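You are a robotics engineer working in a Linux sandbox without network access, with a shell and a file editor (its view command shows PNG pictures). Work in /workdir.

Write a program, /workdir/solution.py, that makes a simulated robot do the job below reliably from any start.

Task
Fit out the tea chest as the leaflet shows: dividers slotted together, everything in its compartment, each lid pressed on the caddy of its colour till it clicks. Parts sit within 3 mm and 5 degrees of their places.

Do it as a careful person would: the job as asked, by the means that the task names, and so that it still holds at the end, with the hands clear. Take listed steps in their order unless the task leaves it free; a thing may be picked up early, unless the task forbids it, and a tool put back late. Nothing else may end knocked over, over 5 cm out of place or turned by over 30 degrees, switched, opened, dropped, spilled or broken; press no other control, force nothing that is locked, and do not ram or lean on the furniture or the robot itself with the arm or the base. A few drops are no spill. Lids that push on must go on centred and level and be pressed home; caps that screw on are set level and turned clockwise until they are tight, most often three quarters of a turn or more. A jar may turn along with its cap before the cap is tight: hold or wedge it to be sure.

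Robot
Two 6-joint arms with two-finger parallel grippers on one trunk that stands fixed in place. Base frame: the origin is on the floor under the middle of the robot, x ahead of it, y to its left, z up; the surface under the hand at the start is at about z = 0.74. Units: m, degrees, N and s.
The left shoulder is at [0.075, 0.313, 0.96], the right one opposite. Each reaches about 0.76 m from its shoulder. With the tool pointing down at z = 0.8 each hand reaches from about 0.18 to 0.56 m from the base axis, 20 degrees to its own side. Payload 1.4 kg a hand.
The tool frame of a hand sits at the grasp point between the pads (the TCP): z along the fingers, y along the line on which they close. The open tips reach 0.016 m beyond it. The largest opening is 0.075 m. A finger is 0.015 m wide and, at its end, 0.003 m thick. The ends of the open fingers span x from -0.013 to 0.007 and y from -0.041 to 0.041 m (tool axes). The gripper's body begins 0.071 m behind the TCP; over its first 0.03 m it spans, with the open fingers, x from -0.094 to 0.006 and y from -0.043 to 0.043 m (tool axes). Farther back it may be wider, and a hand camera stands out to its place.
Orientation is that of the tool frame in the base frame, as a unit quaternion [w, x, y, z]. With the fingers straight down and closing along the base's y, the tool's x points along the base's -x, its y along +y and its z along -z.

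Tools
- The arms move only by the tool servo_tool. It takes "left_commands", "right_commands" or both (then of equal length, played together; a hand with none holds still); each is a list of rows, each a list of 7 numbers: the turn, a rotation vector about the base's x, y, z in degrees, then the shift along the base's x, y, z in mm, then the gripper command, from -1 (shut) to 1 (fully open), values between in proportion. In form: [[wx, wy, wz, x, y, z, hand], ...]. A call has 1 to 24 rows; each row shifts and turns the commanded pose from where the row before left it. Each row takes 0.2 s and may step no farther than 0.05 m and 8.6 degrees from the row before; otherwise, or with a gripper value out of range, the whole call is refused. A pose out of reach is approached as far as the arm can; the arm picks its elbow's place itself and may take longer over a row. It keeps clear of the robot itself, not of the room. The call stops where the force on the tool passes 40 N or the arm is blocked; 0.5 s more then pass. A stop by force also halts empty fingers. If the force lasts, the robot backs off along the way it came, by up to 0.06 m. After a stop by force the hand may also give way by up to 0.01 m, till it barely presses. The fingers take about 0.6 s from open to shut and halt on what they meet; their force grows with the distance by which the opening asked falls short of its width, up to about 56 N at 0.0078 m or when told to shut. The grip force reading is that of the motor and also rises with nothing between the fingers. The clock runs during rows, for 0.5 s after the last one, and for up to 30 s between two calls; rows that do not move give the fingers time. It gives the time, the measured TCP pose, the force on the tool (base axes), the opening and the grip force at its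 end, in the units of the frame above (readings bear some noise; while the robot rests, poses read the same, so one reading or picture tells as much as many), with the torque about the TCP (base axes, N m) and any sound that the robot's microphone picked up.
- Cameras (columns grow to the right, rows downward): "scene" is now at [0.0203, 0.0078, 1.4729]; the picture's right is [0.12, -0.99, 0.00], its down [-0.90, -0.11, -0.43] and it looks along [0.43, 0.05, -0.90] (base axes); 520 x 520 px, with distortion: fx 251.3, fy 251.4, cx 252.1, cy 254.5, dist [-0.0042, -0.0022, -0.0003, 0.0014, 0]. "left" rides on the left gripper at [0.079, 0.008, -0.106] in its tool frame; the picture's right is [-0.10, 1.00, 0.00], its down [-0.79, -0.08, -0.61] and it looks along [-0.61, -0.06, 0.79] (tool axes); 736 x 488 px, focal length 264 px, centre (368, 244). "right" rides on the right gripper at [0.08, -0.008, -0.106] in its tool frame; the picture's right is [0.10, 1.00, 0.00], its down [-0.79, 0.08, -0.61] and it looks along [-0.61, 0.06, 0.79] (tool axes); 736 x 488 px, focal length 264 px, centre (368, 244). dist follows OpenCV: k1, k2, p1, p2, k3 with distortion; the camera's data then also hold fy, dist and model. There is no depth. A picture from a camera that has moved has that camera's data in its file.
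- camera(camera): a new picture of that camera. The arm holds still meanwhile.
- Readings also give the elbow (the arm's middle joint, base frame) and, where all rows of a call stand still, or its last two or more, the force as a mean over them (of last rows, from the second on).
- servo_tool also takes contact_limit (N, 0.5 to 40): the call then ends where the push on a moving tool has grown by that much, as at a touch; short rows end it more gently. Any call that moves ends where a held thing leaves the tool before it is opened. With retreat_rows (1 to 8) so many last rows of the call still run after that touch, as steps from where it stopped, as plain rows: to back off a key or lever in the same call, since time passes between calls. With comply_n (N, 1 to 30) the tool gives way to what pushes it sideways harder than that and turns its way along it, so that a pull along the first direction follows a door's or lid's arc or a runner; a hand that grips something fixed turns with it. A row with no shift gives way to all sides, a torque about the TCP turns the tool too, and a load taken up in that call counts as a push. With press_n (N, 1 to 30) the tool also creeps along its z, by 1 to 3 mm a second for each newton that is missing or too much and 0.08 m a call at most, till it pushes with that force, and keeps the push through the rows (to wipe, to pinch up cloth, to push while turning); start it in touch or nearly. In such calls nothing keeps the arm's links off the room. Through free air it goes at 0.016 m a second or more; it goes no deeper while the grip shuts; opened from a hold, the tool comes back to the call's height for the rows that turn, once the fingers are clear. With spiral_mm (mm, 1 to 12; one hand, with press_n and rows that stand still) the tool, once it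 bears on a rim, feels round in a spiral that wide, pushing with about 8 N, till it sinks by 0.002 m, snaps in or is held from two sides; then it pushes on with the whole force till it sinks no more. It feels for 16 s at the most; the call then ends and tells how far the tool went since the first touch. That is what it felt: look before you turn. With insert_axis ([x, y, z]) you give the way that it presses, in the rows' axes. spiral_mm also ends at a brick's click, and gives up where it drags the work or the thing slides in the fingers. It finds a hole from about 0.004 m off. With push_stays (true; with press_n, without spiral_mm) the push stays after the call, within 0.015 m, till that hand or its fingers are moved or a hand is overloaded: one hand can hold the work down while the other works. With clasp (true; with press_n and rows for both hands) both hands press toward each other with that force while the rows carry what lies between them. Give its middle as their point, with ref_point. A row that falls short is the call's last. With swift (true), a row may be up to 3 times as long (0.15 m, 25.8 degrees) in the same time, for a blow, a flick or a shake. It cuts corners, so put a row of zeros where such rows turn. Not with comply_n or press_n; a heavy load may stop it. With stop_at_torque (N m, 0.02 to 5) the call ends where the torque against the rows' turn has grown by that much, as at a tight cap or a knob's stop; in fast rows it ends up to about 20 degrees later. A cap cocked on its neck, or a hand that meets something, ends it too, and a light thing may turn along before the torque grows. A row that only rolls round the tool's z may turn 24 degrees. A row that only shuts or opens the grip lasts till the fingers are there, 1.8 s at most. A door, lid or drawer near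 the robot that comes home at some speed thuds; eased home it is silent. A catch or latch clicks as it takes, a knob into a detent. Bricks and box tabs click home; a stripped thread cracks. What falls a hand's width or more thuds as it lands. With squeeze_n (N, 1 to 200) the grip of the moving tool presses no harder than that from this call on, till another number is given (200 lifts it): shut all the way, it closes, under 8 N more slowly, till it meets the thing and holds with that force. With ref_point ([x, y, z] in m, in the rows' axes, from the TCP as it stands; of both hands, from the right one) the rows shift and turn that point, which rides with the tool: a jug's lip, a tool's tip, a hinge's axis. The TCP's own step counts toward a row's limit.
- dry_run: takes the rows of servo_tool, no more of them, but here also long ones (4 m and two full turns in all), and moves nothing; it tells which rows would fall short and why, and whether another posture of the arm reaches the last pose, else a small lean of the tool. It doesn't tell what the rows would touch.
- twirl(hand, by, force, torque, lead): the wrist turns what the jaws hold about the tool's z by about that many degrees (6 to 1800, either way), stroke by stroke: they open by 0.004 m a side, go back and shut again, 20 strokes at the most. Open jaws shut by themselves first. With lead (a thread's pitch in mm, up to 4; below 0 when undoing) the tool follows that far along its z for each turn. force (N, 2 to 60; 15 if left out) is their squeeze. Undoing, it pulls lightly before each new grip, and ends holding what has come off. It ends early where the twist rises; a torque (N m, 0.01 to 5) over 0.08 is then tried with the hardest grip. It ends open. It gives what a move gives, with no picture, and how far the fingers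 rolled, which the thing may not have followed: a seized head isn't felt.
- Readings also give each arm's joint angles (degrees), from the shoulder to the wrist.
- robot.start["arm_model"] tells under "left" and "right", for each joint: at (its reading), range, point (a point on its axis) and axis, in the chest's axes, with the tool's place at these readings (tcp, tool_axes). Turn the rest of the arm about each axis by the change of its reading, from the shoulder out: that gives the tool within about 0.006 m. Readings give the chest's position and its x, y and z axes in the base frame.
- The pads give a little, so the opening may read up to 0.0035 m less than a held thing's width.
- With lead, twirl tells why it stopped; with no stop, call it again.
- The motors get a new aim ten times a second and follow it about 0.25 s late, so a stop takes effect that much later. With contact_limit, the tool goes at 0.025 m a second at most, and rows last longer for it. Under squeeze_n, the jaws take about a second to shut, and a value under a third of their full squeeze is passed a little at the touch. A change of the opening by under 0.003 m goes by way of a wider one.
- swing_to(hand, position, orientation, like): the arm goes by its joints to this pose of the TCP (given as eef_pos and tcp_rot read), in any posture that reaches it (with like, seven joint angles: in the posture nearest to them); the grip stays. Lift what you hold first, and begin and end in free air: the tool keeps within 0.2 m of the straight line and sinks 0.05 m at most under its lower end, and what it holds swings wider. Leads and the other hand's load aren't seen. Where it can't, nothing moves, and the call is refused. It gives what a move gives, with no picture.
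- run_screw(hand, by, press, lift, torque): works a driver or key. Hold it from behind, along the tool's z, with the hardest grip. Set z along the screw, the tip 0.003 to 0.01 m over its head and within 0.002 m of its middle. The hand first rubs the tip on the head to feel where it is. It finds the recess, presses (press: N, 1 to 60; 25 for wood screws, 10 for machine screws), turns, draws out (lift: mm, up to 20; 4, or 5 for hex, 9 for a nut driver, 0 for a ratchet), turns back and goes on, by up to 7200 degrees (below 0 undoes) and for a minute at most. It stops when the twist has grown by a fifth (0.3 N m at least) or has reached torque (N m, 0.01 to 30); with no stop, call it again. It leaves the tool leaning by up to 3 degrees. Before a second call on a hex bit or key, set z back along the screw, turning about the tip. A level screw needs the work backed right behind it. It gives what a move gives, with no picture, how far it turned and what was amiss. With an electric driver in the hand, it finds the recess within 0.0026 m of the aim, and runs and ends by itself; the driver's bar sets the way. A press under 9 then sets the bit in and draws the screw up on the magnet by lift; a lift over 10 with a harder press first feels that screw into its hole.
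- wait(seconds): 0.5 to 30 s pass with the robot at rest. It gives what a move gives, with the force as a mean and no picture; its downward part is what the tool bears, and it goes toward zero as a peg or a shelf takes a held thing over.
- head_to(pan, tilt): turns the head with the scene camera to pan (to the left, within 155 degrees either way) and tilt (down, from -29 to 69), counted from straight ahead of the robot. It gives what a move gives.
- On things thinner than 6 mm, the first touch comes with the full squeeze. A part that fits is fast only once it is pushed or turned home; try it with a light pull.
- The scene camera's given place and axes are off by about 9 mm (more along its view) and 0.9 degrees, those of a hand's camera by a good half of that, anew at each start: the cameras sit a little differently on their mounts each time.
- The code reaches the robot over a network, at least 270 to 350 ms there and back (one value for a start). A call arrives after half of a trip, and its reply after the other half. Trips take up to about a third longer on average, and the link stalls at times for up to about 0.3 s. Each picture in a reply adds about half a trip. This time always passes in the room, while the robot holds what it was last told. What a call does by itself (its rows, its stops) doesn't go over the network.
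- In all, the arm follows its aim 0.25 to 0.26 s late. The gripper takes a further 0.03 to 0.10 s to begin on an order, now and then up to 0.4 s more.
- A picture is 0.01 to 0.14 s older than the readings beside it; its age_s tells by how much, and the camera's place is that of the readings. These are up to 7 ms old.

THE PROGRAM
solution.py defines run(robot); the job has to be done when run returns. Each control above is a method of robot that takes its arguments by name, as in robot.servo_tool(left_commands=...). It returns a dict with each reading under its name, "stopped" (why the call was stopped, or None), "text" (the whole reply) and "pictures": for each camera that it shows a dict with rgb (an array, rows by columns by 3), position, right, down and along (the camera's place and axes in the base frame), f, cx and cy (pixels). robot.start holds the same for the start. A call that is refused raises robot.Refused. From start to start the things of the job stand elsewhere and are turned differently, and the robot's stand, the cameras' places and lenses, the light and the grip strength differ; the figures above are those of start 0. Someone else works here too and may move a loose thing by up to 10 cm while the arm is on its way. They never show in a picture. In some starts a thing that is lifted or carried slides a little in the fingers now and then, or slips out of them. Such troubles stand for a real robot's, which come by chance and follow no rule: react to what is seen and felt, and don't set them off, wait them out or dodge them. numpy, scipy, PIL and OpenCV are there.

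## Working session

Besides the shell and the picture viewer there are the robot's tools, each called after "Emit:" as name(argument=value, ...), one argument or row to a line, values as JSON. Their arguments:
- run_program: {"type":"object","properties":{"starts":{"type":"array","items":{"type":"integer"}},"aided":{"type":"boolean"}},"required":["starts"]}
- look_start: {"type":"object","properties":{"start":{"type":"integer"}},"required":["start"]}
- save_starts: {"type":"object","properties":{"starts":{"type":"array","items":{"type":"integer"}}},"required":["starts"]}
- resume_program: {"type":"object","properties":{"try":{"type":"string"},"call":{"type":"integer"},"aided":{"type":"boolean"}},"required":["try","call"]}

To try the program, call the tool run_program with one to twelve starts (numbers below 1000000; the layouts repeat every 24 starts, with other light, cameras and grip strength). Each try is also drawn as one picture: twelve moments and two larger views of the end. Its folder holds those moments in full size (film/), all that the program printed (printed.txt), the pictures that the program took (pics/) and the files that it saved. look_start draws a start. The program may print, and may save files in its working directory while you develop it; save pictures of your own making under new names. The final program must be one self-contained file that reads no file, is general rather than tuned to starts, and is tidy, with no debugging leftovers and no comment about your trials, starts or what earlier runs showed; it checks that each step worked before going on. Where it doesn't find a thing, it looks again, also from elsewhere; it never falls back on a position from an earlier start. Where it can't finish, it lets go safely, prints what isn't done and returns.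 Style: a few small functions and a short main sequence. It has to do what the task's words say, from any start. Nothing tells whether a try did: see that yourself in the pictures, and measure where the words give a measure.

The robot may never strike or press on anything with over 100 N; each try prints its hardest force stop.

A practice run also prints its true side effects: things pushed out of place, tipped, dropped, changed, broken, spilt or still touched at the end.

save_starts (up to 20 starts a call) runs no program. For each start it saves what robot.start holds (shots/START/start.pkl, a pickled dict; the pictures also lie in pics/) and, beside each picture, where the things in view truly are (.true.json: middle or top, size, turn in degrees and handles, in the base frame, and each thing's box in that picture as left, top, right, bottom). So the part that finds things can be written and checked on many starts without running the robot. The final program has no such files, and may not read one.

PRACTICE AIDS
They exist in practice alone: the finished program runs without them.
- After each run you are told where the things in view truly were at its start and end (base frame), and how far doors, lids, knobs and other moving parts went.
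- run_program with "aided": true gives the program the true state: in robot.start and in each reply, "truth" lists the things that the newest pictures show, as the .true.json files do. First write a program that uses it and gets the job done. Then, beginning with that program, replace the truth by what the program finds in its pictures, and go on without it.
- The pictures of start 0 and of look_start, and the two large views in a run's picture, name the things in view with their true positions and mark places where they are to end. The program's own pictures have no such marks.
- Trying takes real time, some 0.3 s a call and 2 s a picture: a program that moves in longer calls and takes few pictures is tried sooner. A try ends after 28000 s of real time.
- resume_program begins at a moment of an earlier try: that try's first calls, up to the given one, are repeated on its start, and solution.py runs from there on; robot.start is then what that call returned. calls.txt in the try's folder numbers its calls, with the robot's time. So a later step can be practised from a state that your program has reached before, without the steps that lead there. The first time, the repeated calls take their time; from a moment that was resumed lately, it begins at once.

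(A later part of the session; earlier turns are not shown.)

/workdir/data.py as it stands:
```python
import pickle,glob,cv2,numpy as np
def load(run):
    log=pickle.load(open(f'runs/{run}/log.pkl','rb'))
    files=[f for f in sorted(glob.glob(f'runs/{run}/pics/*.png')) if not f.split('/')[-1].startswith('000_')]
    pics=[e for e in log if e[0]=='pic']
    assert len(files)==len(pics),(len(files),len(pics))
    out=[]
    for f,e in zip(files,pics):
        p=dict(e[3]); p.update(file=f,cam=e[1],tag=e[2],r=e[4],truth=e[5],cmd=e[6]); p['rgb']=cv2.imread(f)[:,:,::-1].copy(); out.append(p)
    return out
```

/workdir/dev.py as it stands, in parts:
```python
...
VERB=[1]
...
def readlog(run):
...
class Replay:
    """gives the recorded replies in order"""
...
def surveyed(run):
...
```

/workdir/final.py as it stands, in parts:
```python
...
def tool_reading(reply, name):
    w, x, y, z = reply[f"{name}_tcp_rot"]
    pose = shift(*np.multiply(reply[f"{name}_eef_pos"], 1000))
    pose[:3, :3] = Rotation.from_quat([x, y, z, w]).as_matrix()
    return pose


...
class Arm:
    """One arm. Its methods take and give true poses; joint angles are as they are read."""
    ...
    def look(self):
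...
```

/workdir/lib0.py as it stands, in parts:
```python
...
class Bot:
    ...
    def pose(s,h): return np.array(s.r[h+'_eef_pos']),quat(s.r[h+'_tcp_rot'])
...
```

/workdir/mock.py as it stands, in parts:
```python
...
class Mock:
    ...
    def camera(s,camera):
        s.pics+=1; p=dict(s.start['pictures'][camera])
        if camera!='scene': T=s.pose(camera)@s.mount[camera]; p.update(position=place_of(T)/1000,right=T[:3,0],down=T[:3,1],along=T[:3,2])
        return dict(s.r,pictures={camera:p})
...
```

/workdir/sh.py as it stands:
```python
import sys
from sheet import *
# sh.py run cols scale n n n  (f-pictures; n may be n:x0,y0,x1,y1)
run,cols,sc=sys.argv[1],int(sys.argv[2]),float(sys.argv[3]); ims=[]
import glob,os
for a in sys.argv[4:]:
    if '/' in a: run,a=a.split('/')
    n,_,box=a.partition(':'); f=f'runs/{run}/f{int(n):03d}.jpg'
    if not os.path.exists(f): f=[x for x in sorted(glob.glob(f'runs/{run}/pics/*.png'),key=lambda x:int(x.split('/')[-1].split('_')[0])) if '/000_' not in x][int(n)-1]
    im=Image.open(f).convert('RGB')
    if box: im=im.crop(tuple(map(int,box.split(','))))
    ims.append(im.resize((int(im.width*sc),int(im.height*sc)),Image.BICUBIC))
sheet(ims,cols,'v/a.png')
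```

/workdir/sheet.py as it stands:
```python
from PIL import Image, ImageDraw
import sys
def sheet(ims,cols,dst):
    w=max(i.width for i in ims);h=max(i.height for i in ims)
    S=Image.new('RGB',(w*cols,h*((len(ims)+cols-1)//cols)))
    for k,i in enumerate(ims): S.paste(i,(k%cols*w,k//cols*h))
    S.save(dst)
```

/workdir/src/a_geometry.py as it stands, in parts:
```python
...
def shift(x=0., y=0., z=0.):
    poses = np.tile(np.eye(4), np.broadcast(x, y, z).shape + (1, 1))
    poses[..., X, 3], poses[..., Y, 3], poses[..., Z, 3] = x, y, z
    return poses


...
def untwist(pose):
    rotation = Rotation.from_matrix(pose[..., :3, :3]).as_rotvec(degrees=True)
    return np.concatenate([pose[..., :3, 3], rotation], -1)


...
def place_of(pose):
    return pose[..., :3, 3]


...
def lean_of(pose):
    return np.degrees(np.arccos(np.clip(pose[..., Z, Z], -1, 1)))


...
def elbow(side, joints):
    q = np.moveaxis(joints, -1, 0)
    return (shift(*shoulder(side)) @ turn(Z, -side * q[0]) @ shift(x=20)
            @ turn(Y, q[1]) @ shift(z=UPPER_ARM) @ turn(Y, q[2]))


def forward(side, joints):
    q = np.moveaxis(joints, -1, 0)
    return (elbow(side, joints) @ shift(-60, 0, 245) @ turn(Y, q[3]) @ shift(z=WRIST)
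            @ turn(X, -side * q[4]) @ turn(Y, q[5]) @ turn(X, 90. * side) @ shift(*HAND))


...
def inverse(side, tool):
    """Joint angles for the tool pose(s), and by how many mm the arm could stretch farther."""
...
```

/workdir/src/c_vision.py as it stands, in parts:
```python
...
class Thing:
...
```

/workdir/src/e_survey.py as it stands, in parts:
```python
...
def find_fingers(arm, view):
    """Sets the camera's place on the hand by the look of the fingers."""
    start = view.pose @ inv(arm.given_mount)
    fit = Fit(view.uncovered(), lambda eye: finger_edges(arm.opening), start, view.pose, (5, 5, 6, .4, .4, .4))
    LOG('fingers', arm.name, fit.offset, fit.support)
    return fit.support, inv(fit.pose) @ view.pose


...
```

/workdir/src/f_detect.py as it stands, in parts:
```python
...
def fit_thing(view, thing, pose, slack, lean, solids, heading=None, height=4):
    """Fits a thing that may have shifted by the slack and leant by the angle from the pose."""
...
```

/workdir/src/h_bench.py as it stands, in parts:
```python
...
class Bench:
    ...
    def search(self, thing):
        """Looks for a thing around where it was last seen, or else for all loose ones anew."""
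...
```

```bash
cd /workdir && cat dev.py mock.py | head -90; cat rl.py | head -30; sed -n 1,80p src/c_vision.py
```

```text
import re,glob,pickle,sys,time,json,os
def LOG(*a): print(*["%.2f"%x if isinstance(x,float) else x for x in a]) if VERB[0] else 0
VERB=[1]
def SHOW(*a): pass
def TRUTH(*a): pass
def MODE(s): return s
exec(''.join(open(f).read() for f in sorted(glob.glob('/workdir/src/[a-y]_*.py'))))
from data import load
from sheet import sheet, Image
np.set_printoptions(precision=2,suppress=True,linewidth=170)
NOM={'left':twist([79,8,-106,-28.46,-31.35,91.75]),'right':twist([80,-8,-106,-30.63,-27.68,81.06])}
def campose(p):
    T=shift(*np.array(p['position'])*1000); T[:3,:3]=Rotation.from_matrix(np.c_[p['right'],p['down'],p['along']]).as_matrix(); return T
def whiteof(rgb):
    a=rgb[::4,::4].reshape(-1,3).astype(float); l=a.sum(1); return np.median(a[l>np.percentile(l,80)],0)
def draw(view,fits,box=None,sc=1,text=''):
    im=np.clip(255*np.clip(view.rgb/view.white*.8,0,1)**.75,0,255).astype('u1'); im[view.covered>0]=im[view.covered>0]*.8+[0,0,50]
    if box is None: box=(0,0,im.shape[1],im.shape[0])
    if isinstance(box,int):
        c=np.median(fits[0].debug[0]+view.centre,0).astype(int); c=np.clip(c,box,[im.shape[1]-box,im.shape[0]-box]); box=(c[0]-box,c[1]-box,c[0]+box,c[1]+box)
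    im=cv2.resize(im[box[1]:box[3],box[0]:box[2]],None,fx=sc,fy=sc,interpolation=cv2.INTER_CUBIC)
    for f in fits:
        if not hasattr(f,'debug'): continue
        px,n,fo,w,sh,miss=f.debug; px=px+view.centre
        for u,ww,s,m in zip(px,w,sh,miss):
            if s: cv2.circle(im,tuple(np.round(((u+.5-box[:2])*sc-.5)*8).astype(int).tolist()),8 if sc>1 else 5,(0,255,0) if ww>0 and abs(m)<.8 else (255,0,255),-1,cv2.LINE_AA,3)
    cv2.putText(im,text,(3,12),0,.4,(0,255,255))
    return Image.fromarray(im)
def readlog(run):
    out=[]; f=open(f'/workdir/runs/{run}/log.pkl','rb')
    try:
        while True: out.append(pickle.load(f))
    except Exception: pass
    files=[x for x in sorted(glob.glob(f'/workdir/runs/{run}/pics/*.png'),key=lambda x:int(x.split('/')[-1].split('_')[0])) if not x.split('/')[-1].startswith('000_')]
    k=0
    for e in out:
        if e[0]=='camera' and k<len(files): e[2]['file']=files[k]; k+=1
    return out
class End(BaseException): pass
class Replay:
    """gives the recorded replies in order"""
    class Refused(Exception): pass
    def __init__(s,run,stop=None): s.log=readlog(run); s.start=s.log[0][2]; s.i=0; s.stop=stop or len(s.log)-1; s.truth={}
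    def __getattr__(s,name):
        def call(**kw):
            if s.i>=s.stop: raise End()
            if name!=s.log[s.i+1][0]:
                if name=='camera':
                    while s.log[s.i+1][0]!='camera': s.i+=1
                else: return s.last
            s.i+=1; n,k,r=s.log[s.i]
            if n=='camera':
                c=k['camera']; r=dict(r); r['pictures']={c:dict(r['pictures'][c],rgb=cv2.imread(r['file'])[:,:,::-1].copy())}
            else: s.last=r
            return r
        return call
def truths(run):
    T={}
    for n,k,r in readlog(run):
        for t in r.get('truth') or []: T[t['name'],tuple(np.round(t['centre'],2))]=t
    return list(T.values())
def thing_of(t):
    n=t['name']; w=n.split()
    th=Thing('lid',w[0]) if 'lid' in n else Thing('caddy',w[0]) if 'caddy' in n else Thing('jar','amber' if 'honey' in n else 'white') if 'jar' in n else Thing('carton','pink') if 'carton' in n else Thing(n,'wood') if 'divider' in n else None
    if th: th.pose=shift(*np.multiply(t['centre'],1000))@turn(Z,t['yaw'])@shift(z=-th.size[2]/2); th.tilt=t['tilt']
    return th
def surveyed(run):
    Arm.move=lambda s,*p:s.rebase()
    r=Replay(run); arms=[Arm(r,'left',1),Arm(r,'right',-1)]
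    for a in arms: a.park()
    chest=find_chest(r); views=calibrate(arms,chest)
    m=re.search(r'p(\d+) t\d+\] bounds',open(f'/workdir/runs/{run}/out.txt').read()) if os.path.exists(f'/workdir/runs/{run}/out.txt') else None
    while len(views)<(int(m[1])-1 if m else 24):
        try: 
            nxt=[e for e in r.log[r.i+1:] if e[0]=='camera' and e[1]['camera']!='scene'][0]
        except IndexError: break
        a=arms[nxt[1]['camera']=='right']; views.append(a.look())
    return r,arms,chest,views
from dev import *
class Mock:
    """ideal arms; blank pictures"""
    class Refused(Exception): pass
    def __init__(s,start,last=None):
        s.start=start; s.r={k:v for k,v in (last or start).items() if k!='pictures'}; s.r['stopped']=None; s.r['text']=''; s.calls=s.pics=s.rows=0; s.width=lambda name:4
        s.mount={n:inv(s.pose(n,start))@camera_pose(start['pictures'][n]) for n in('left','right')}
    def pose(s,n,r=None):
        r=r or s.r; w,x,y,z=r[n+'_tcp_rot']; p=shift(*np.multiply(r[n+'_eef_pos'],1000)); p[:3,:3]=Rotation.from_quat([x,y,z,w]).as_matrix(); return p
    def servo_tool(s,**kw):
        s.calls+=1
        for n in('left','right'):
# direct against relayed cost for each part
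import sys; ks=sys.argv[1:]; sys.argv=sys.argv[:1]
from mock2 import *
def go(k):
    R=Mock(start); b=dev.Bench(R); b.parts=layout(k)
    ld=b.part('long divider','wood'); b.chest=Thing('chest','brown',shift(ld.pose[0,3]+25.5,ld.pose[1,3]-213,740)); c=place_of(b.chest.pose)
    b.bounds=c+np.array([[-232,-600,0],[485,600,1000]]); out=[]
    for s in b.slots:
        ps=[p for p in b.parts if s.suits(p) and not p.stowed]
        if not ps: continue
        best=(np.inf,0,ps[0],0)
        if 'divider' not in s.kind:
          for p in ps:
            pl=dev.Plan(b,p,b.chest.pose@s.place)
            cost=min(pl.taking(a)[0] for a in b.arms); d=(np.inf,)
            for a in b.arms:
                t,c1=dev.grip_costs(b,a,p,p.pose,pl.ways); t2,c2=pl.putting(a,0,pl.ways); cc=c1+c2+2*pl.penalties; i=cc.argmin()
                d=min(d,(cc[i],a.name[0],180-lean_of(t2[i]),a.joints_for(t[i])[1],a.joints_for(t2[i])[1],c1[i],c2[i]))
            if cost<best[0]: best=(cost,d,p)
          cost,d,p=best[:3]
          if d[0]>cost+.01: out.append('%s%s@(%d,%d) %.0f/%s'%(s.colour[:2],s.kind[:2],*p.pose[:2,3],cost,'inf' if np.isinf(d[0]) else '%.0f[%s t%d m%d,%d c%.0f,%.0f]'%d))
        p=best[2]; p.stowed=True; p.pose=b.chest.pose@s.place
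    print(k,c[:2].round(),'; '.join(out),flush=True)
for k in ks: go(int(k))


# ---------------------------------------------------------------- vision

class Thing:
    def __init__(self, kind, colour, pose=None):
        self.kind, self.colour, self.pose = kind, colour, pose
        self.stowed, self.last_seen, self.searches, self.taken_at = False, None, 0, None
        self.size, self.round = np.array(KINDS[kind][1], float), KINDS[kind][2]
        self.tall = self.size[Z] > 50

    def __str__(self):
        return f"{self.colour} {self.kind}"

    def lose(self, reason):
        """Notes that the thing has to be looked for. Returns the setback that this is."""
        if self.pose is not None:
            self.last_seen, self.searches = place_of(self.middle()), 0
        self.pose, self.stowed = None, False
        return Setback(f"the {self} {reason}")

    @property
    def toppled(self):
        return lean_of(self.pose) > 45

    def edges(self, eye):
        return KINDS[self.kind][0](eye, self.colour)

    def middle(self, pose=None):
        return (self.pose if pose is None else pose) @ shift(z=self.size[Z] / 2)

    def corners(self, pose=None):
        """The corners of the box around it, and the middles of the box's long edges."""
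        points = np.transpose(grid((-.5, 0, .5), (-.5, .5), (0, 1))) * self.size
        return apply(self.pose if pose is None else pose, points)

    def bottom(self, pose):
        """The height of its lowest point."""
        half, up = self.size / 2, abs(pose[Z, :3])
        depth = half[Z] * up[Z] + half[X] * norm(up[:2]) if self.round else half @ up
        return self.middle(pose)[Z, 3] - depth

    def solids(self, pose=None):
        """The boxes or cylinders it is made of: middle pose, half size, whether round."""
        middle = self.middle(pose)
        if self.kind != "chest":
            return [(middle, self.size / 2, self.round)]
        walls = [((x, 0, 0), (5.5, 149, 22.5)) for x in (-59.5, 59.5)]
        walls += [((0, y, 0), (65, 5.5, 22.5)) for y in (-143.5, 143.5)]
        return [(middle @ shift(*at), np.array(half), False) for at, half in walls]


def hidden(eye, points, solids):
    """Which points one of the solids hides from the eye; one that holds the eye does not."""
    if not solids:
        return np.zeros(len(points), bool)
    middles, halves, is_round = map(np.array, zip(*solids))
    local = apply(inv(middles), eye[None])[:, 0]
    inward = inv(middles @ turn(Z, is_round * np.degrees(np.arctan2(local[:, Y], local[:, X]))))
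    origin = np.moveaxis(apply(inward, points), -1, 0)
    ray = np.moveaxis(apply(inward, eye[None]), -1, 0) - origin + 1e-6
    centre, half = -origin / ray, halves.T[..., None] / abs(ray)
    first, last = (centre - half).max(0), (centre + half).min(0)
    return ((np.maximum(first, 1.5 / norm(points - eye)) < last) & (last < 1)).any(0)


def ramp(values, low, high):
    return np.clip((values - low) / (high - low), 0, 1)


def alignment(edges, normals):
    """How well samples of an edge map run across the normals, from -1 to 1."""
    x, y = np.moveaxis(normals, -1, 0)
    return (edges[..., 0] * (x * x - y * y) + edges[..., 1] * 2 * x * y) / (x * x + y * y + 1e-6)


class View:
    """A picture with its camera's pose; colours are counted relative to the table's white."""

    def __init__(self, picture, pose, white):
```

```bash
cd /workdir && sed -n 80,319p src/c_vision.py; grep -n -A22 "^def refit" src/f_detect.py; grep -n -A22 "^def rests" src/f_detect.py
```

```text
    def __init__(self, picture, pose, white):
        self.pose, self.focal = pose, picture["f"]
        self.centre = np.array([picture["cx"], picture["cy"]]) - .5
        self.rgb, self.white = picture["rgb"], white
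        self.covered = np.zeros(self.rgb.shape[:2], np.uint8)
        self.maps, self.sketches = None, {}

    def patch(self, pixels=((0, 0), (9999, 9999)), margin=0):
        """The part of the picture around the pixels. Only a patch keeps maps, which are large."""
        if self.maps is not None:
            return self
        size = np.array(self.covered.shape[::-1])
        left, top = corner = np.clip(np.min(pixels, 0) - margin, 0, size - 8).astype(int)
        right, bottom = np.clip(np.max(pixels, 0) + margin, corner + 8, size).astype(int)
        patch = copy.copy(self)
        patch.rgb, patch.covered = self.rgb[top:bottom, left:right], self.covered[top:bottom, left:right]
        patch.centre, patch.maps = self.centre - corner, {}
        return patch

    def sketch(self, name):
        """A small blurred copy of the named map."""
        if not self.sketches:
            patch = self.patch()
            self.sketches = {key: patch.map(key, 3)[::4, ::4].copy() for key in (*COLOURS, "edges", "curls", "blank")}
        return self.sketches[name]

    def glimpse(self, name, points):
        return self.sample(self.sketch(name), self.project(points) / 4)

    def white_discs(self, middles, radius):
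        """How much each of the points looks like the middle of a level white disc."""
        rims = self.project(CIRCLE[::5] * radius, shift(*middles.T))
        normals = (np.roll(rims, 1, 1) - np.roll(rims, -1, 1))[..., ::-1] * np.float32([1, -1])
        return alignment(self.sample(self.sketch("edges"), rims / 4), normals).mean(1) * self.glimpse("blank", middles)

    def project(self, points, poses=np.eye(4)):
        """The pixels of the points, which are given in the frame of a pose or of each of many."""
        seen = (inv(self.pose) @ poses).astype(np.float32)
        x, y, z = np.moveaxis(seen[..., :3, :3] @ np.float32(points).T + seen[..., :3, 3:], -2, 0)
        scale = self.focal / np.maximum(z, 1)
        return np.stack([np.clip(along * scale + np.float32(centre), -2000, 3000)
                         for along, centre in zip((x, y), self.centre)], -1)

    @staticmethod
    def sample(image, pixels, outside=0.):
        where = pixels.reshape(-1, pixels.shape[-2], 2).astype(np.float32)
        values = cv2.remap(image, where, None, cv2.INTER_LINEAR, borderValue=(outside,) * 4)
        return values.reshape(pixels.shape[:-1] + image.shape[2:])

    def shows(self, pixels):
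        return self.sample(self.covered, pixels, 255) == 0

    def cover(self, tool, opening, margin=5):
        """Marks the pixels that the camera's own hand takes up."""
        sections = finger_sections(opening)
        parts = [finger[k:k + 2].reshape(-1, 3) for finger in sections for k in range(len(FINGER) - 1)]
        parts.append(np.transpose(grid((-94, 6), (-44, 44), (-63, -125))))
        mask = np.zeros(self.covered.shape, np.uint8)
        for corners in parts:
            pixels = np.round(self.project(corners, tool)).astype(np.int32)
            cv2.fillConvexPoly(mask, cv2.convexHull(pixels), 255)
        self.covered = cv2.dilate(mask, np.ones((margin, margin), np.uint8))

    def uncovered(self):
        view = copy.copy(self)
        view.covered = np.zeros_like(self.covered)
        return view

    def map(self, name, blur=0):
        """How much each pixel has the named colour, or else the picture's edges, curls or blanks."""
        if (name, blur) not in self.maps:
            if blur:
                result = cv2.GaussianBlur(self.map(name), (0, 0), blur)
            else:
                result = self.colour_map(*COLOURS[name]) if name in COLOURS else getattr(self, name)()
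                result[self.covered > 0] *= name == "smooth"
            self.maps[name, blur] = result
        return self.maps[name, blur]

    def smooth(self):
        return cv2.GaussianBlur(self.rgb / np.float32(self.white), (0, 0), .7)

    def edges(self):
        """The direction of each pixel's edge, as the cosine and sine of twice its angle."""
        smooth = np.log(cv2.GaussianBlur(self.map("smooth"), (0, 0), .6) + .06)
        gx, gy = (cv2.Sobel(smooth, -1, *order, scale=1 / 8) for order in ((1, 0), (0, 1)))
        xx, yy, xy = (cv2.transform(a * b, np.ones((1, 3))) for a, b in ((gx, gx), (gy, gy), (gx, gy)))
        return np.dstack([xx - yy, 2 * xy]) / (xx + yy + 6e-4)[..., None]

    def curls(self):
        """Where white things have edges that run in many directions."""
        busy = cv2.GaussianBlur(norm(self.map("edges")), (0, 0), 6) - norm(self.map("edges", 6))
        return 3 * busy * self.map("white", 6) ** 2

    def blank(self):
        """Where white things have no edges."""
        return self.map("white") * (1 - norm(self.map("edges")))

    def colour_map(self, hue, spread, saturation, brightness):
        if "hue" not in self.maps:
            red, green, blue = cv2.split(np.log(self.map("smooth") + .04))
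            strength, angle = cv2.cartToPolar(red - (green + blue) / 2, (green - blue) * .866)
            self.maps["hue"] = np.degrees(angle), strength, np.exp(cv2.max(red, cv2.max(green, blue))) - .04
        angle, strength, value = self.maps["hue"]
        off = np.abs(angle - hue % 360)
        result = ramp(np.minimum(off, 360 - off), 2 * spread, spread)
        for measure, (low, high) in ((strength, saturation), (value, brightness)):
            result *= ramp(measure, low - .2 * abs(low), low + .2 * abs(low)) * ramp(measure, 1.2 * high, .8 * high)
        return result


class Outline:
    """The edge samples of a shape at a pose, without those that solids hide from the camera."""

    def __init__(self, view, edges_of, pose, solids=()):
        eye = apply(inv(pose), place_of(view.pose))
        points, along, outward, colours = np.split(np.vstack([np.empty((0, 10)), *edges_of(eye)]), [3, 6, 9], 1)
        across = unit(np.cross(along, points - eye))
        across *= np.where(np.sum(across * outward, 1) < 0, -1, 1)[:, None]
        keep = ~hidden(place_of(view.pose), apply(pose, points), solids)
        keep &= norm(np.cross(along, unit(points - eye))) > .25
        self.total, self.points, self.colours = len(points), points[keep], colours[keep, 0]
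        self.across = (across * norm(points - eye)[:, None] / view.focal)[keep]

    def thin(self, count):
        step = len(self.points) // count + 1
        self.points, self.colours, self.across = self.points[::step], self.colours[::step], self.across[::step]
        self.total /= step

    def groups(self):
        return [(name, self.colours == k) for k, name in enumerate(COLOURS) if k in self.colours]

    def rough_score(self, view, poses, blur):
        """How well the blurred picture bears out each of many poses."""
        inner, outer = (view.project(self.points + side * blur * self.across, poses)
                        for side in (-1, 1))
        score = alignment(view.sample(view.map("edges", blur * .6), (inner + outer) / 2), outer - inner).sum(-1)
        for colour, group in self.groups():
            image = view.map(colour, blur * .6)
            contrast = view.sample(image, inner[:, group]) - view.sample(image, outer[:, group])
            score += contrast.sum(-1) * (.3 if colour in ("white", "grey", "dark") else 1.5)
        return score / self.total

    def match(self, view, pose, reach):
        """Looks across each sample for an edge. Gives its normal, offset, weight and colour."""
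        pixels = view.project(self.points, pose)
        normals = unit(view.project(self.points + self.across, pose) - pixels)
        offsets = np.arange(-reach - 1, reach + 1.1, .5)
        track = pixels[:, None] + normals[:, None] * offsets[:, None]
        aside = normals[:, None, ::-1] * [-1.2, 1.2]
        strips = np.array([view.sample(view.map("smooth"), track + k * aside) for k in (-1, 0, 1)])
        profile = strips.mean(0)
        slope = norm(profile[:, 2:] - profile[:, :-2])
        slant = norm(strips[2] - strips[0])[:, 2:-2] / 2.4
        left, here, right = slope[:, :-2], slope[:, 1:-1], slope[:, 2:]
        strength = here / (profile[:, 2:-2].mean(-1) + .15)
        merit = (here >= left) * (here > right) * (here > 2 * slant) * ramp(strength, .012, .03)
        merit *= strength / (strength + .1) * np.exp(-.5 * (offsets[2:-2] / reach) ** 2)
        tint = np.full(len(pixels), np.nan)
        for colour, group in self.groups():
            inner, outer = (view.sample(view.map(colour), track[group, 2:-2] + k * normals[group, None])
                            for k in (-2, 2))
            merit[group] *= .6 / reach + np.clip(inner - outer, 0, 1)
            tint[group] = inner[:, inner.shape[1] // 2]
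        at = np.arange(len(pixels)), merit.argmax(1)
        bulge = np.maximum(2 * here[at] - left[at] - right[at], 1e-6)
        offset = offsets[2:-2][at[1]] + .25 * (right[at] - left[at]) / bulge
        clear = view.shows(track)
        middle = len(offsets) // 2
        shown = clear[:, middle - 4:middle + 5].all(1)
        weight = shown * clear[at[0], at[1] + 2] * (merit[at] > 0) * np.maximum(ramp(strength[at], 0, .08), .3)
        if reach > 4:
            weight *= np.where(np.isnan(tint), .1, ramp(merit[at], 0, .3))
        return pixels, normals, np.where(weight > 0, offset, 0), weight, shown, tint


class Fit:
    """Fits a shape's edges to a picture.

    The shape may shift and turn about the pivot by about the six numbers of the spread.
    The result has the pose, the share of the samples that show, and the share of these that
    lie on an edge (support) and have their colour (tint).
    """

    def __init__(self, view, edges_of, start, pivot, spread, solids=()):
        self.edges_of, self.solids = edges_of, solids
        self.pivot, self.lever = pivot, inv(pivot) @ start
        self.pose, self.offset, self.prior = start, np.zeros(6), np.diag(spread)
        self.shown = self.support = self.tint = self.quality = 0.
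        outline = Outline(view, edges_of, start, solids)
        if len(outline.points) < 8:
            return
        pixels = view.project(outline.points, start)
        swing = view.project(outline.points, self.pose_at(self.prior)) - pixels
        swing = np.median(norm(swing), 1).max()
        self.view = view.patch(pixels, 25 + 2.5 * swing)
        self.search(outline, swing)
        for reach in (20, 14, 8, 4, 3, 2, 2):
            if reach <= max(4, min(1.5 * swing, np.linalg.eigvalsh(np.cov(pixels.T))[0] ** .5 / 2)):
                self.refine(reach)

    def pose_at(self, offsets):
        return self.pivot @ twist(offsets) @ self.lever

    def found(self):
        """Whether the shape shows where it was expected to be."""
        return self.shown > .1 and self.support > np.interp(self.tint, (.05, .2, .6), (.7, .48, .4))

    def search(self, outline, swing):
        outline.thin(70)
        random, best = np.random.default_rng(0), np.zeros((1, 6))
        for count, width in ((800, 1.2), (350, .3), (200, .12)):
            offsets = best[np.arange(count) % len(best)] + random.normal(size=(count, 6)) @ self.prior * width
            offsets = np.vstack([best, offsets])
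            blur = 6 if swing * width > 18 else 3 if swing * width > 5 else 1.5
            score = outline.rough_score(self.view, self.pose_at(offsets), blur)
            best = offsets[np.argsort(.004 * norm(offsets @ inv(self.prior)) ** 2 - score)[:10]]
        self.offset, self.pose = best[0], self.pose_at(best[0])

    def refine(self, reach):
        outline = Outline(self.view, self.edges_of, self.pose, self.solids)
        if len(outline.points) < 8:
            return
        pixels, normals, found, weight, shown, tint = outline.match(self.view, self.pose, reach)
        stiffness = inv(self.prior.T @ self.prior)
        for _ in range(4):
            poses = self.pose_at(self.offset + .1 * np.eye(7, 6))
            moved = np.sum((self.view.project(outline.points, poses) - pixels) * normals, -1)
            miss, slopes = found - moved[6], (moved[:6] - moved[6]) / .1
            trust = weight / (1 + (miss / (reach * .2)) ** 2) / (reach * .3) ** 2
            information = (slopes * trust) @ slopes.T + stiffness
            pull = slopes @ (trust * miss) - stiffness @ self.offset
            self.offset = self.offset + np.linalg.solve(information, pull)
        self.pose = self.pose_at(self.offset)
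        self.shown = shown.sum() / outline.total
        self.support = np.sum((weight > 0) & (abs(miss) < .8)) / max(shown.sum(), 12)
        tint = tint[shown & ~np.isnan(tint)]
        self.tint = tint.sum() / max(len(tint), 4)
        self.quality = self.support * (.3 + .7 * ramp(self.tint, .1, .6))
        self.debug = (pixels - self.view.centre, normals, found, weight, shown, miss)
80:def refit(view, thing, pose, slack, solids, height=4):
81-    """Fits a thing anew. It counts as upright unless a lean fits clearly better."""
82-    leaning = fit_thing(view, thing, pose, slack, 1.5 if "divider" in thing.kind else 4, solids, height=height)
83-    if lean_of(pose) > 45 or "divider" in thing.kind:
84-        return leaning
85-    top = place_of(pose @ shift(z=thing.size[Z] * .75))
86-    level = shift(*top) @ turn(Z, heading_of(pose)) @ shift(z=-thing.size[Z] * .75)
87-    upright = fit_thing(view, thing, level, slack, .4, solids, 4, height)
88-    return max(upright, leaning, key=lambda fit: fit.quality + .06 * (fit is upright))
89-
90-
91-def best_views(views, points, solids, count=3):
92-    merits = [np.mean(clearness(view, points) * ~hidden(place_of(view.pose), points, solids)) for view in views]
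93-    return [views[k] for k in np.argsort(merits)[::-1][:count] if merits[k] > .04]
94-
95-
96-def overlaps(thing, pose, solids):
97-    return distances(place_of(thing.middle(pose)), solids) < min(thing.size) / 2 * (thing.kind != "lid")
98-
99-
100-def examine(views, thing, spot, toppled, solids):
101-    """The pose near a spot that fits the thing best, and how well the clearest views agree."""
102-    slack = (14 + max(thing.size[X] - 50, 0) / 3, 14)
56:def rests(thing, toppled):
57-    """The attitudes in which a thing may rest, each with the height of its middle."""
58-    width, depth, height = thing.size
59-    if not toppled:
60-        headings = [0] if thing.round else np.arange(0, 90 if width == depth else 180, 30)
61-        return [(turn(Z, heading), height / 2) for heading in headings]
62-    lying = [(turn(Z, heading) @ turn(X, 90), depth / 2) for heading in np.arange(0, 360, 30)]
63-    return lying + [(turn(X, 180), height / 2)] * (thing.kind == "lid")
64-
65-
66-def in_rack(thing, pose):
67-    """An upright divider stands in a rack on a mat; pictures tell little of its height."""
68-    return "divider" in thing.kind and lean_of(pose) < 10
69-
70-
71-def fit_thing(view, thing, pose, slack, lean, solids, heading=None, height=4):
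72-    """Fits a thing that may have shifted by the slack and leant by the angle from the pose."""
73-    heading = heading or lean
74-    if in_rack(thing, pose):
75-        pose, lean, height = shift(*pose[:2, 3], TABLE + MAT) @ turn(Z, heading_of(pose)), .2, .5
76-    pivot = shift(*place_of(thing.middle(pose))) @ turn(Z, heading_of(pose))
77-    return Fit(view, thing.edges, pose, pivot, (*np.broadcast_to(slack, 2), height, lean, lean, heading), solids)
78-
```

```bash
cd /workdir && cat > uc.py <<'E'
from dev import *
VERB[0]=0
run=sys.argv[1]
r,arms,chest,views=surveyed(run)
a=arms[1]; print(a.error, place_of(a.mount)-place_of(a.given_mount))
pics=[i for i,e in enumerate(r.log) if e[0]=='camera']
for n,xy in ((158,(783,-315)),(160,(785,-315)),(173,(803,-307)),(175,(816,-307)),(196,(803,-307)),(198,(816,-307))):
    r.i=pics[n-1]-1; a.picture=lambda:r.camera(camera='right')['pictures']['right']
    v=a.look(); th=Thing('caddy','blue',shift(*xy,736))
    out=[]
    for lean in (.05,.4,6):
        f=fit_thing(v,th,th.pose,8,lean,[],4,8); out.append((untwist(f.pose)[:5].round(1),place_of(f.pose@shift(z=55)).round(1),round(f.support,2)))
    print(n,'cam',place_of(v.pose),'tcp',place_of(a.tool),180-lean_of(a.tool)); [print('    ',*o) for o in out]
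E
timeout 400 python3 uc.py 038_start188
```

```text
Traceback (most recent call last):
  File "/workdir/uc.py", line 4, in <module>
    r,arms,chest,views=surveyed(run)
                       ~~~~~~~~^^^^^
  File "/workdir/dev.py", line 71, in surveyed
    chest=find_chest(r); views=calibrate(arms,chest)
                               ~~~~~~~~~^^^^^^^^^^^^
  File "<string>", line 1071, in calibrate
  File "<string>", line 970, in look
  File "<string>", line 963, in picture
KeyError: 'left'
```

```bash
cd /workdir && cat > uc.py <<'E'
from dev import *
VERB[0]=0
run=sys.argv[1]
def arm_of(run,r,name='right'):
    a=Arm(r,name,-1 if name=='right' else 1); txt=open(f'runs/{run}/out.txt').read()
    m=re.search(r'error %s \[([^\]]*)\] \[([^\]]*)\]'%name,txt); a.error=np.array(m[1].split(),float)
    pics=[i for i,e in enumerate(r.log) if e[0]=='camera']; a.picture=lambda:r.camera(camera=name)['pictures'][name]
    ms=[]
    for i in [i for i in pics if r.log[i][1]['camera']==name][:6]:
        r.i=i-1; v=a.look(); ms.append(find_fingers(a,v))
    a.mount=max(ms,key=lambda m:m[0])[1]
    return a,pics
r=Replay(run); a,pics=arm_of(run,r)
print(a.error, place_of(a.mount)-place_of(a.given_mount))
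for n,xy in ((158,(783,-315)),(160,(785,-315)),(173,(803,-307)),(175,(816,-307)),(196,(803,-307)),(198,(816,-307))):
    r.i=pics[n-1]-1
    v=a.look(); th=Thing('caddy','blue',shift(*xy,736))
    out=[]
    for lean in (.05,.4,6):
        f=fit_thing(v,th,th.pose,8,lean,[],4,8); out.append((untwist(f.pose)[:5].round(1),place_of(f.pose@shift(z=55)).round(1),round(f.support,2)))
    print(n,'cam',place_of(v.pose),'tcp',place_of(a.tool),180-lean_of(a.tool)); [print('    ',*o) for o in out]
E
timeout 400 python3 uc.py 038_start188
```

```text
[  0.32  -0.12  -0.91  -6.62  -1.31   0.51   0.01  -0.02   0.05   0.01  -0.1    0.   -15.61  -0.82   0.15  -0.11  -0.49   0.  ] [-5.8 -2.6  3.2]
158 cam [ 587.47 -340.16  870.36] tcp [ 710.58 -311.83  859.18] 49.15427203554992
     [ 782.7 -313.5  738.1   -0.     0. ] [ 782.8 -313.5  793.1] 0.89
     [ 782.9 -313.5  737.6   -0.3    0.9] [ 783.8 -313.2  792.6] 0.91
     [ 782.7 -313.6  737.5   -0.5    1.3] [ 783.9 -313.1  792.5] 0.9
160 cam [ 651.13 -350.68  780.11] tcp [ 769.45 -317.08  811.04] 68.36596603076504
     [ 785.3 -315.4  735.    -0.     0. ] [ 785.3 -315.4  790. ] 0.64
     [ 784.9 -315.6  734.8   -0.4    0.6] [ 785.4 -315.2  789.8] 0.75
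     [ 784.4 -315.7  734.5   -0.8    1.5] [ 785.8 -315.   789.5] 0.72
173 cam [ 585.11 -315.65  868.09] tcp [ 711.07 -306.82  856.32] 48.84708756490082
     [ 803.  -306.7  738.3   -0.     0. ] [ 803.  -306.7  793.3] 0.91
     [ 802.9 -307.2  738.1   -0.4    0.9] [ 803.7 -306.8  793.1] 0.92
     [ 803.2 -307.   737.7   -0.5    1.5] [ 804.6 -306.6  792.7] 0.9
175 cam [ 659.98 -326.16  767.88] tcp [ 781.47 -309.02  799.96] 68.91023220750533
     [ 817.3 -307.2  733.7   -0.     0. ] [ 817.3 -307.2  788.7] 0.71
     [ 817.1 -307.2  733.7   -0.1    0.3] [ 817.3 -307.1  788.7] 0.76
     [ 815.8 -307.5  733.4   -0.5    1.5] [ 817.2 -307.   788.3] 0.74
196 cam [ 591.87 -325.02  874.94] tcp [ 717.53 -309.19  868.43] 51.31554976958694
     [ 803.  -307.5  738.    -0.     0. ] [ 803.  -307.5  793. ] 0.88
     [ 803.4 -307.4  737.3   -0.2    1. ] [ 804.4 -307.2  792.3] 0.89
     [ 803.2 -307.4  737.2   -0.4    1.5] [ 804.7 -307.   792.2] 0.88
198 cam [ 656.43 -323.11  762.86] tcp [ 778.64 -306.37  792.33] 67.69193297112035
     [ 817.6 -307.7  733.5   -0.     0. ] [ 817.6 -307.7  788.5] 0.74
     [ 817.3 -307.7  733.4   -0.1    0.2] [ 817.5 -307.6  788.4] 0.73
     [ 816.1 -307.8  733.1   -0.3    1.2] [ 817.3 -307.6  788.1] 0.73
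```

```bash
cd /workdir && cat > ud.py <<'E'
from dev import *
L=readlog('038_start188')
for k in (0,30,289,439,442,453,477,481,485,488,490,537):
    r=L[k][2]; q=np.delete(np.array(r['right_joint angles']),2); t=tool_reading(r,'right')
    print(k,q,inverse(-1,t)[0]-q,place_of(forward(-1,q))-place_of(t),np.array(r['right_elbow'])*1000-place_of(elbow(-1,q)),r['chest position'])
E
timeout 100 python3 ud.py; grep -i "blue caddy" runs/038_start188/*.txt | grep -v out.txt | head; python3 sh.py 038_start188 2 1 160 175 158 173
```

```text
0 [-25.1   5.6  94.3  79.3  91.2 -24.8] [-0.03  0.01 -0.04  0.04 -0.05  0.01] [ 0.   -0.01 -0.09] [-1.64  2.71 -0.34] [0.0001, 0.0001, 0.9601]
runs/038_start188/printed.txt:Setback: the blue caddy was missed.
runs/038_start188/printed.txt:Setback: no blue caddy is within reach.
runs/038_start188/printed.txt:Setback: no blue caddy is within reach.
runs/038_start188/printed.txt:Setback: no blue caddy is within reach.
runs/038_start188/printed.txt:Setback: no blue caddy is within reach.
runs/038_start188/printed.txt:Setback: no blue caddy is within reach.
runs/038_start188/printed.txt:Setback: no blue caddy is within reach.
runs/038_start188/printed.txt:Setback: no blue caddy is within reach.
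runs/038_start188/printed.txt:Setback: no blue caddy is within reach.
runs/038_start188/printed.txt:Setback: no blue caddy is within reach.Traceback (most recent call last):
  File "/workdir/ud.py", line 4, in <module>
    r=L[k][2]; q=np.delete(np.array(r['right_joint angles']),2); t=tool_reading(r,'right')
                                    ~^^^^^^^^^^^^^^^^^^^^^^
KeyError: 'right_joint angles'
```

View /workdir/v/a.png

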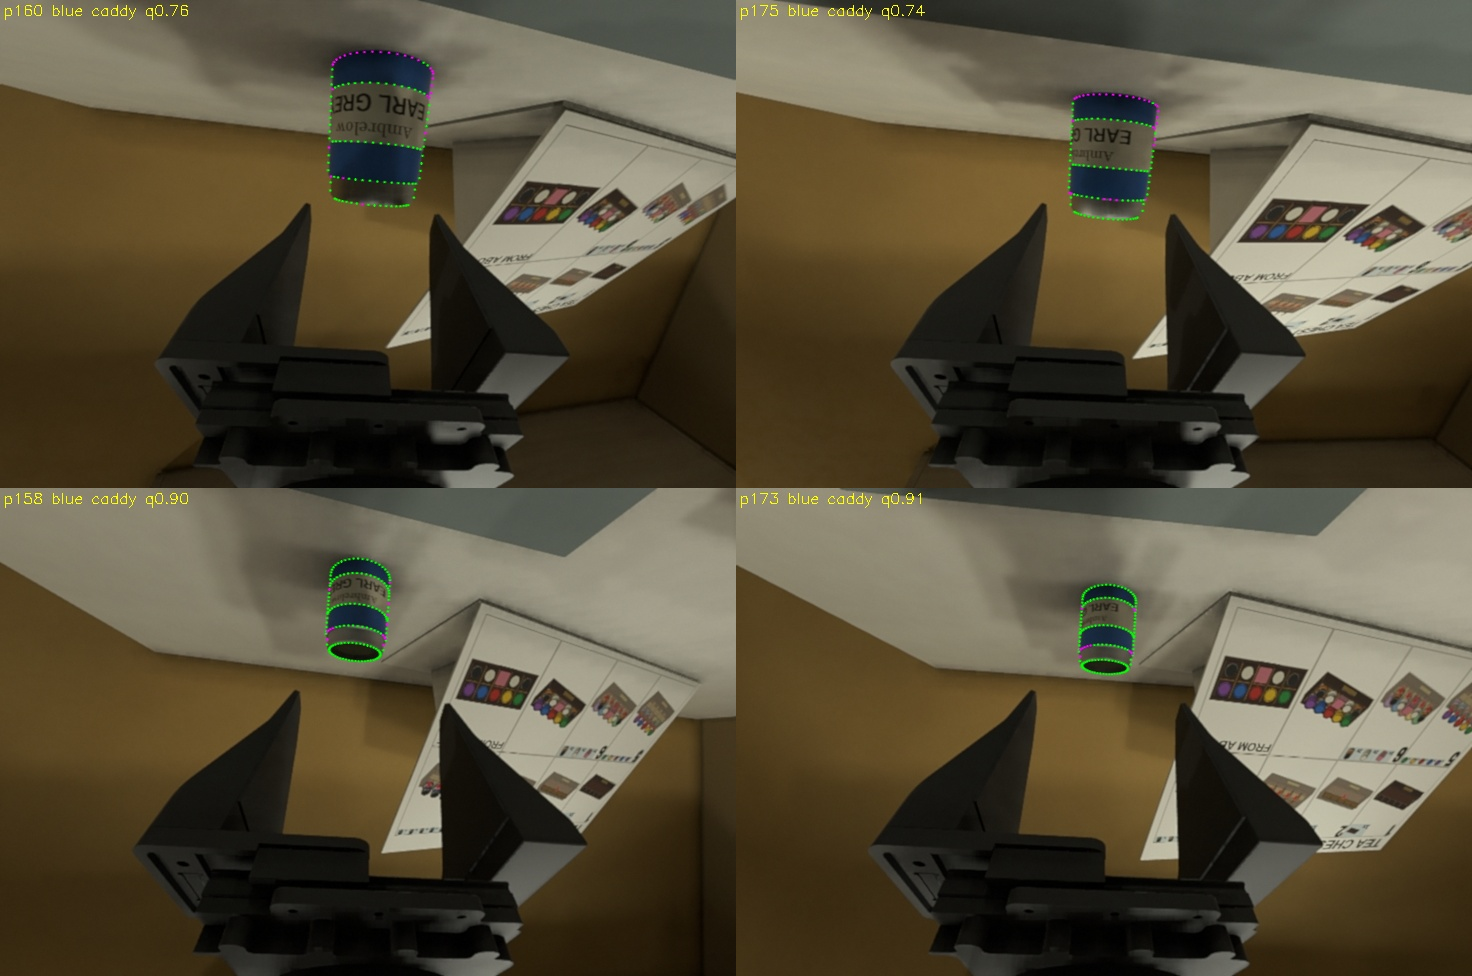

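```bash
cd /workdir && sed -i 's/(0,30,289/(0,289/' ud.py && timeout 100 python3 ud.py; for d in runs/033_* runs/038_*; do grep -h -A4 " take " $d/out.txt | sed -E 's/  +/ /g; s/\[ /[/g; s/ p[0-9]+ t[0-9]+\]/]/' | awk -v d=$(basename $d) '/ take /{p=0; for(i=1;i<=NF;i++) if($i=="tilt" && $(i+1)>=56) p=1; line=$1" "$3" "$4" "$5" "$11; next} p&&/ move /{line=line" miss "$6" "$8" F "$13} p&&/sight/{print d,line," | ",$5,$6,$7; p=0}'; done
```

```text
0 [-25.1   5.6  94.3  79.3  91.2 -24.8] [-0.03  0.01 -0.04  0.04 -0.05  0.01] [ 0.   -0.01 -0.09] [-1.64  2.71 -0.34] [0.0001, 0.0001, 0.9601]
289 [ -7.3  14.8 135.9  17.4 107.5  75.6] [ 0.   -0.1   0.09 -0.18  0.   -0.12] [-0.26  0.05 -0.25] [-2.03 -2.49  1.06] [0.0001, 0.0001, 0.9601]
439 [-2.9 67.1 39.7 31.2 83.1 -7.9] [-0.05  0.04 -0.05  0.06 -0.14 -0.1 ] [0.15 0.22 0.27] [-0.76 -0.58 -0.03] [0.0001, 0.0001, 0.9601]
442 [-4.6 79.3 40.2 -0.6 76.9 -6.3] [-0.02 -0.01 -0.03  0.08 -0.05 -0.04] [ 0.06  0.15 -0.16] [ 1.19  0.41 -0.12] [0.0001, 0.0001, 0.9601]
453 [-5.1 83.  36.4 -1.3 74.5 -7.5] [-0.02  0.06 -0.26  0.11 -0.01  0.02] [-0.48  0.23 -0.86] [-2.42 -1.13 -0.67] [0.0001, 0.0001, 0.9601]
477 [-0.9 67.1 40.4 30.3 90.9 -0.4] [ 0.05  0.04 -0.07  0.13  0.1   0.03] [ 0.27 -0.33  0.23] [-0.46  1.83  0.57] [0.0001, 0.0001, 0.9601]
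481 [-2.  85.3 31.   1.4 86.7 -2.3] [ 0.02 -0.06  0.14 -0.13 -0.11 -0.03] [-0.06 -0.57 -0.18] [-2.64  0.58  1.17] [0.0001, 0.0001, 0.9601]
485 [-2.7 86.  28.1 -0.3 83.3 -3.4] [-0.08  0.2  -0.47  0.27 -0.08 -0.02] [-0.24  0.77 -0.28] [-0.74 -4.15  2.58] [0.0001, 0.0001, 0.9601]
488 [-2.7 85.9 28.6  0.9 83.  -3.5] [ 0.03 -0.06  0.12 -0.06  0.02  0.08] [ 0.08 -0.34  0.02] [ 2.29 -0.35 -2.08] [0.0001, 0.0001, 0.9601]
490 [-2.5 88.  27.7 -1.9 83.  -3.4] [-0.01 -0.02  0.09 -0.06 -0.02 -0.02] [0.09 0.13 0.24] [1.43 2.78 1.89] [0.0001, 0.0001, 0.9601]
537 [-1.6 85.8 30.6  2.4 87.2 -2.3] [-0.03  0.06 -0.07  0.17  0.09  0.01] [0.41 0.59 0.8 ] [ 0.72  0.81 -0.43] [0.0001, 0.0001, 0.9601]
033_start121 [268] red caddy right [710.39 miss [0.61 0.42 F [-2.8,  |  [-1.17 -1.48 -0.09
033_start122 [214] green caddy right [809.64 miss [0.1 -0.27 F F  |  [-0.71 1.78 -0.14
033_start122 [234] green caddy right [803.64 miss [0.36 -0.29 F [0.8,  |  [-0.7 0.47 0.45
033_start123 [346] blue caddy right [772.53 miss [0.61 -1.66 F F  |  [-2.16 -1.4 0.4
033_start125 [320] blue caddy right [776.91 miss [-1.04 0.88 F [-4.8,  |  [-0.9 -0.73 -0.07
033_start128 [240] yellow caddy right [797.19 miss [0.04 0.44 F [-4.5,  |  [-1.13 0.12 0.1
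033_start130 [234] green caddy right [788.69 miss [0.75 0.05 F [14.1,  |  [-0.71 0.92 0.6
033_start130 [648] pink carton left [743.05 miss [1.09 -0.95 F [0.0,  |  [1.25 -0.33 -0.02
033_start132 [281] red caddy right [795.87 miss [2.23 5.65 F [-2.6,  |  [-2.28 -0.47 -0.16
033_start135 [318] purple caddy right [760.76 miss [1.92 3.09 F [-0.3,  |  [0.34 -0.27 -0.66
033_start139 [272] yellow caddy right [701.39 miss [-0.71 1.84 F [-2.2,  |  [0.12 1.13 -0.7
033_start139 [313] red caddy right [797.61 miss [1.91 6.41 F [15.2,  |  [-0.49 -0.61 -0.54
033_start164 [438] blue caddy right [785.36 miss [-5.97 -26.46 F [13.5,  |  [21.51 -0.98 -3.32
033_start164 [452] blue caddy right [789.67 miss [3.99 10.3 F F  |  [-2.39 -0.03 -0.97
033_start164 [853] white jar left [780.51 miss [-1.21 -0.75 F [5.1,  |  [-1.74 -0.15 1.
038_start170 [222] green caddy right [806.08 miss [-0.84 -0.27 F [-4.7,  |  [2. 0.43 -0.86
038_start176 [295] yellow caddy right [793.98 miss [-1.79 -0.83 F [-2.4,  |  [3.58 -0.24 -1.11
038_start183 [368] purple caddy right [760.51 miss [-1.12 0.49 F [-4.5,  |  [0.58 -1.33 -1.24
038_start187 [262] yellow caddy right [702.69 miss [1.33 -3.27 F [0.0,  |  [-1.25 -0.19 -0.78
038_start187 [273] yellow caddy right [702.62 miss [-1.73 -3.14 F [-14.0,  |  [-0.66 -0.26 -1.03
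038_start187 [311] red caddy right [795.44 miss [1.26 3.32 F [-5.1,  |  [0.64 0.74 -1.03
038_start188 [441] blue caddy right [782.88 miss [-2.25 -8.01 F [4.2,  |  [1.96 -0.55 -2.77
038_start188 [479] blue caddy right [802.82 miss [-3.8 -19.31 F [11.3,  |  [13.82 -0.53 -4.45
038_start188 [535] blue caddy right [803.42 miss [-7.25 -26.29 F [11.5,  |  [13.51 -0.77 -3.91
038_start188 [863] white jar left [781.7 miss [-1.83 -0.37 F [2.2,  |  [-1.25 0.24 0.71
038_start196 [379] white jar right [375.99 miss [2.43 1.56 F [-0.7,  |  [-0.95 -0.15 0.54
038_start202 [262] green caddy right [784.98 miss [-0.97 -0.94 F [14.9,  |  [1.91 -2.45 -1.41
038_start202 [594] pink carton left [742.45 miss [-2.11 -1.27 F [-1.1,  |  [-0.79 0.82 -0.18
038_start239 [365] white jar right [386.67 miss [0.5 0.66 F [0.5,  |  [-0.54 0.44 -0.52
```

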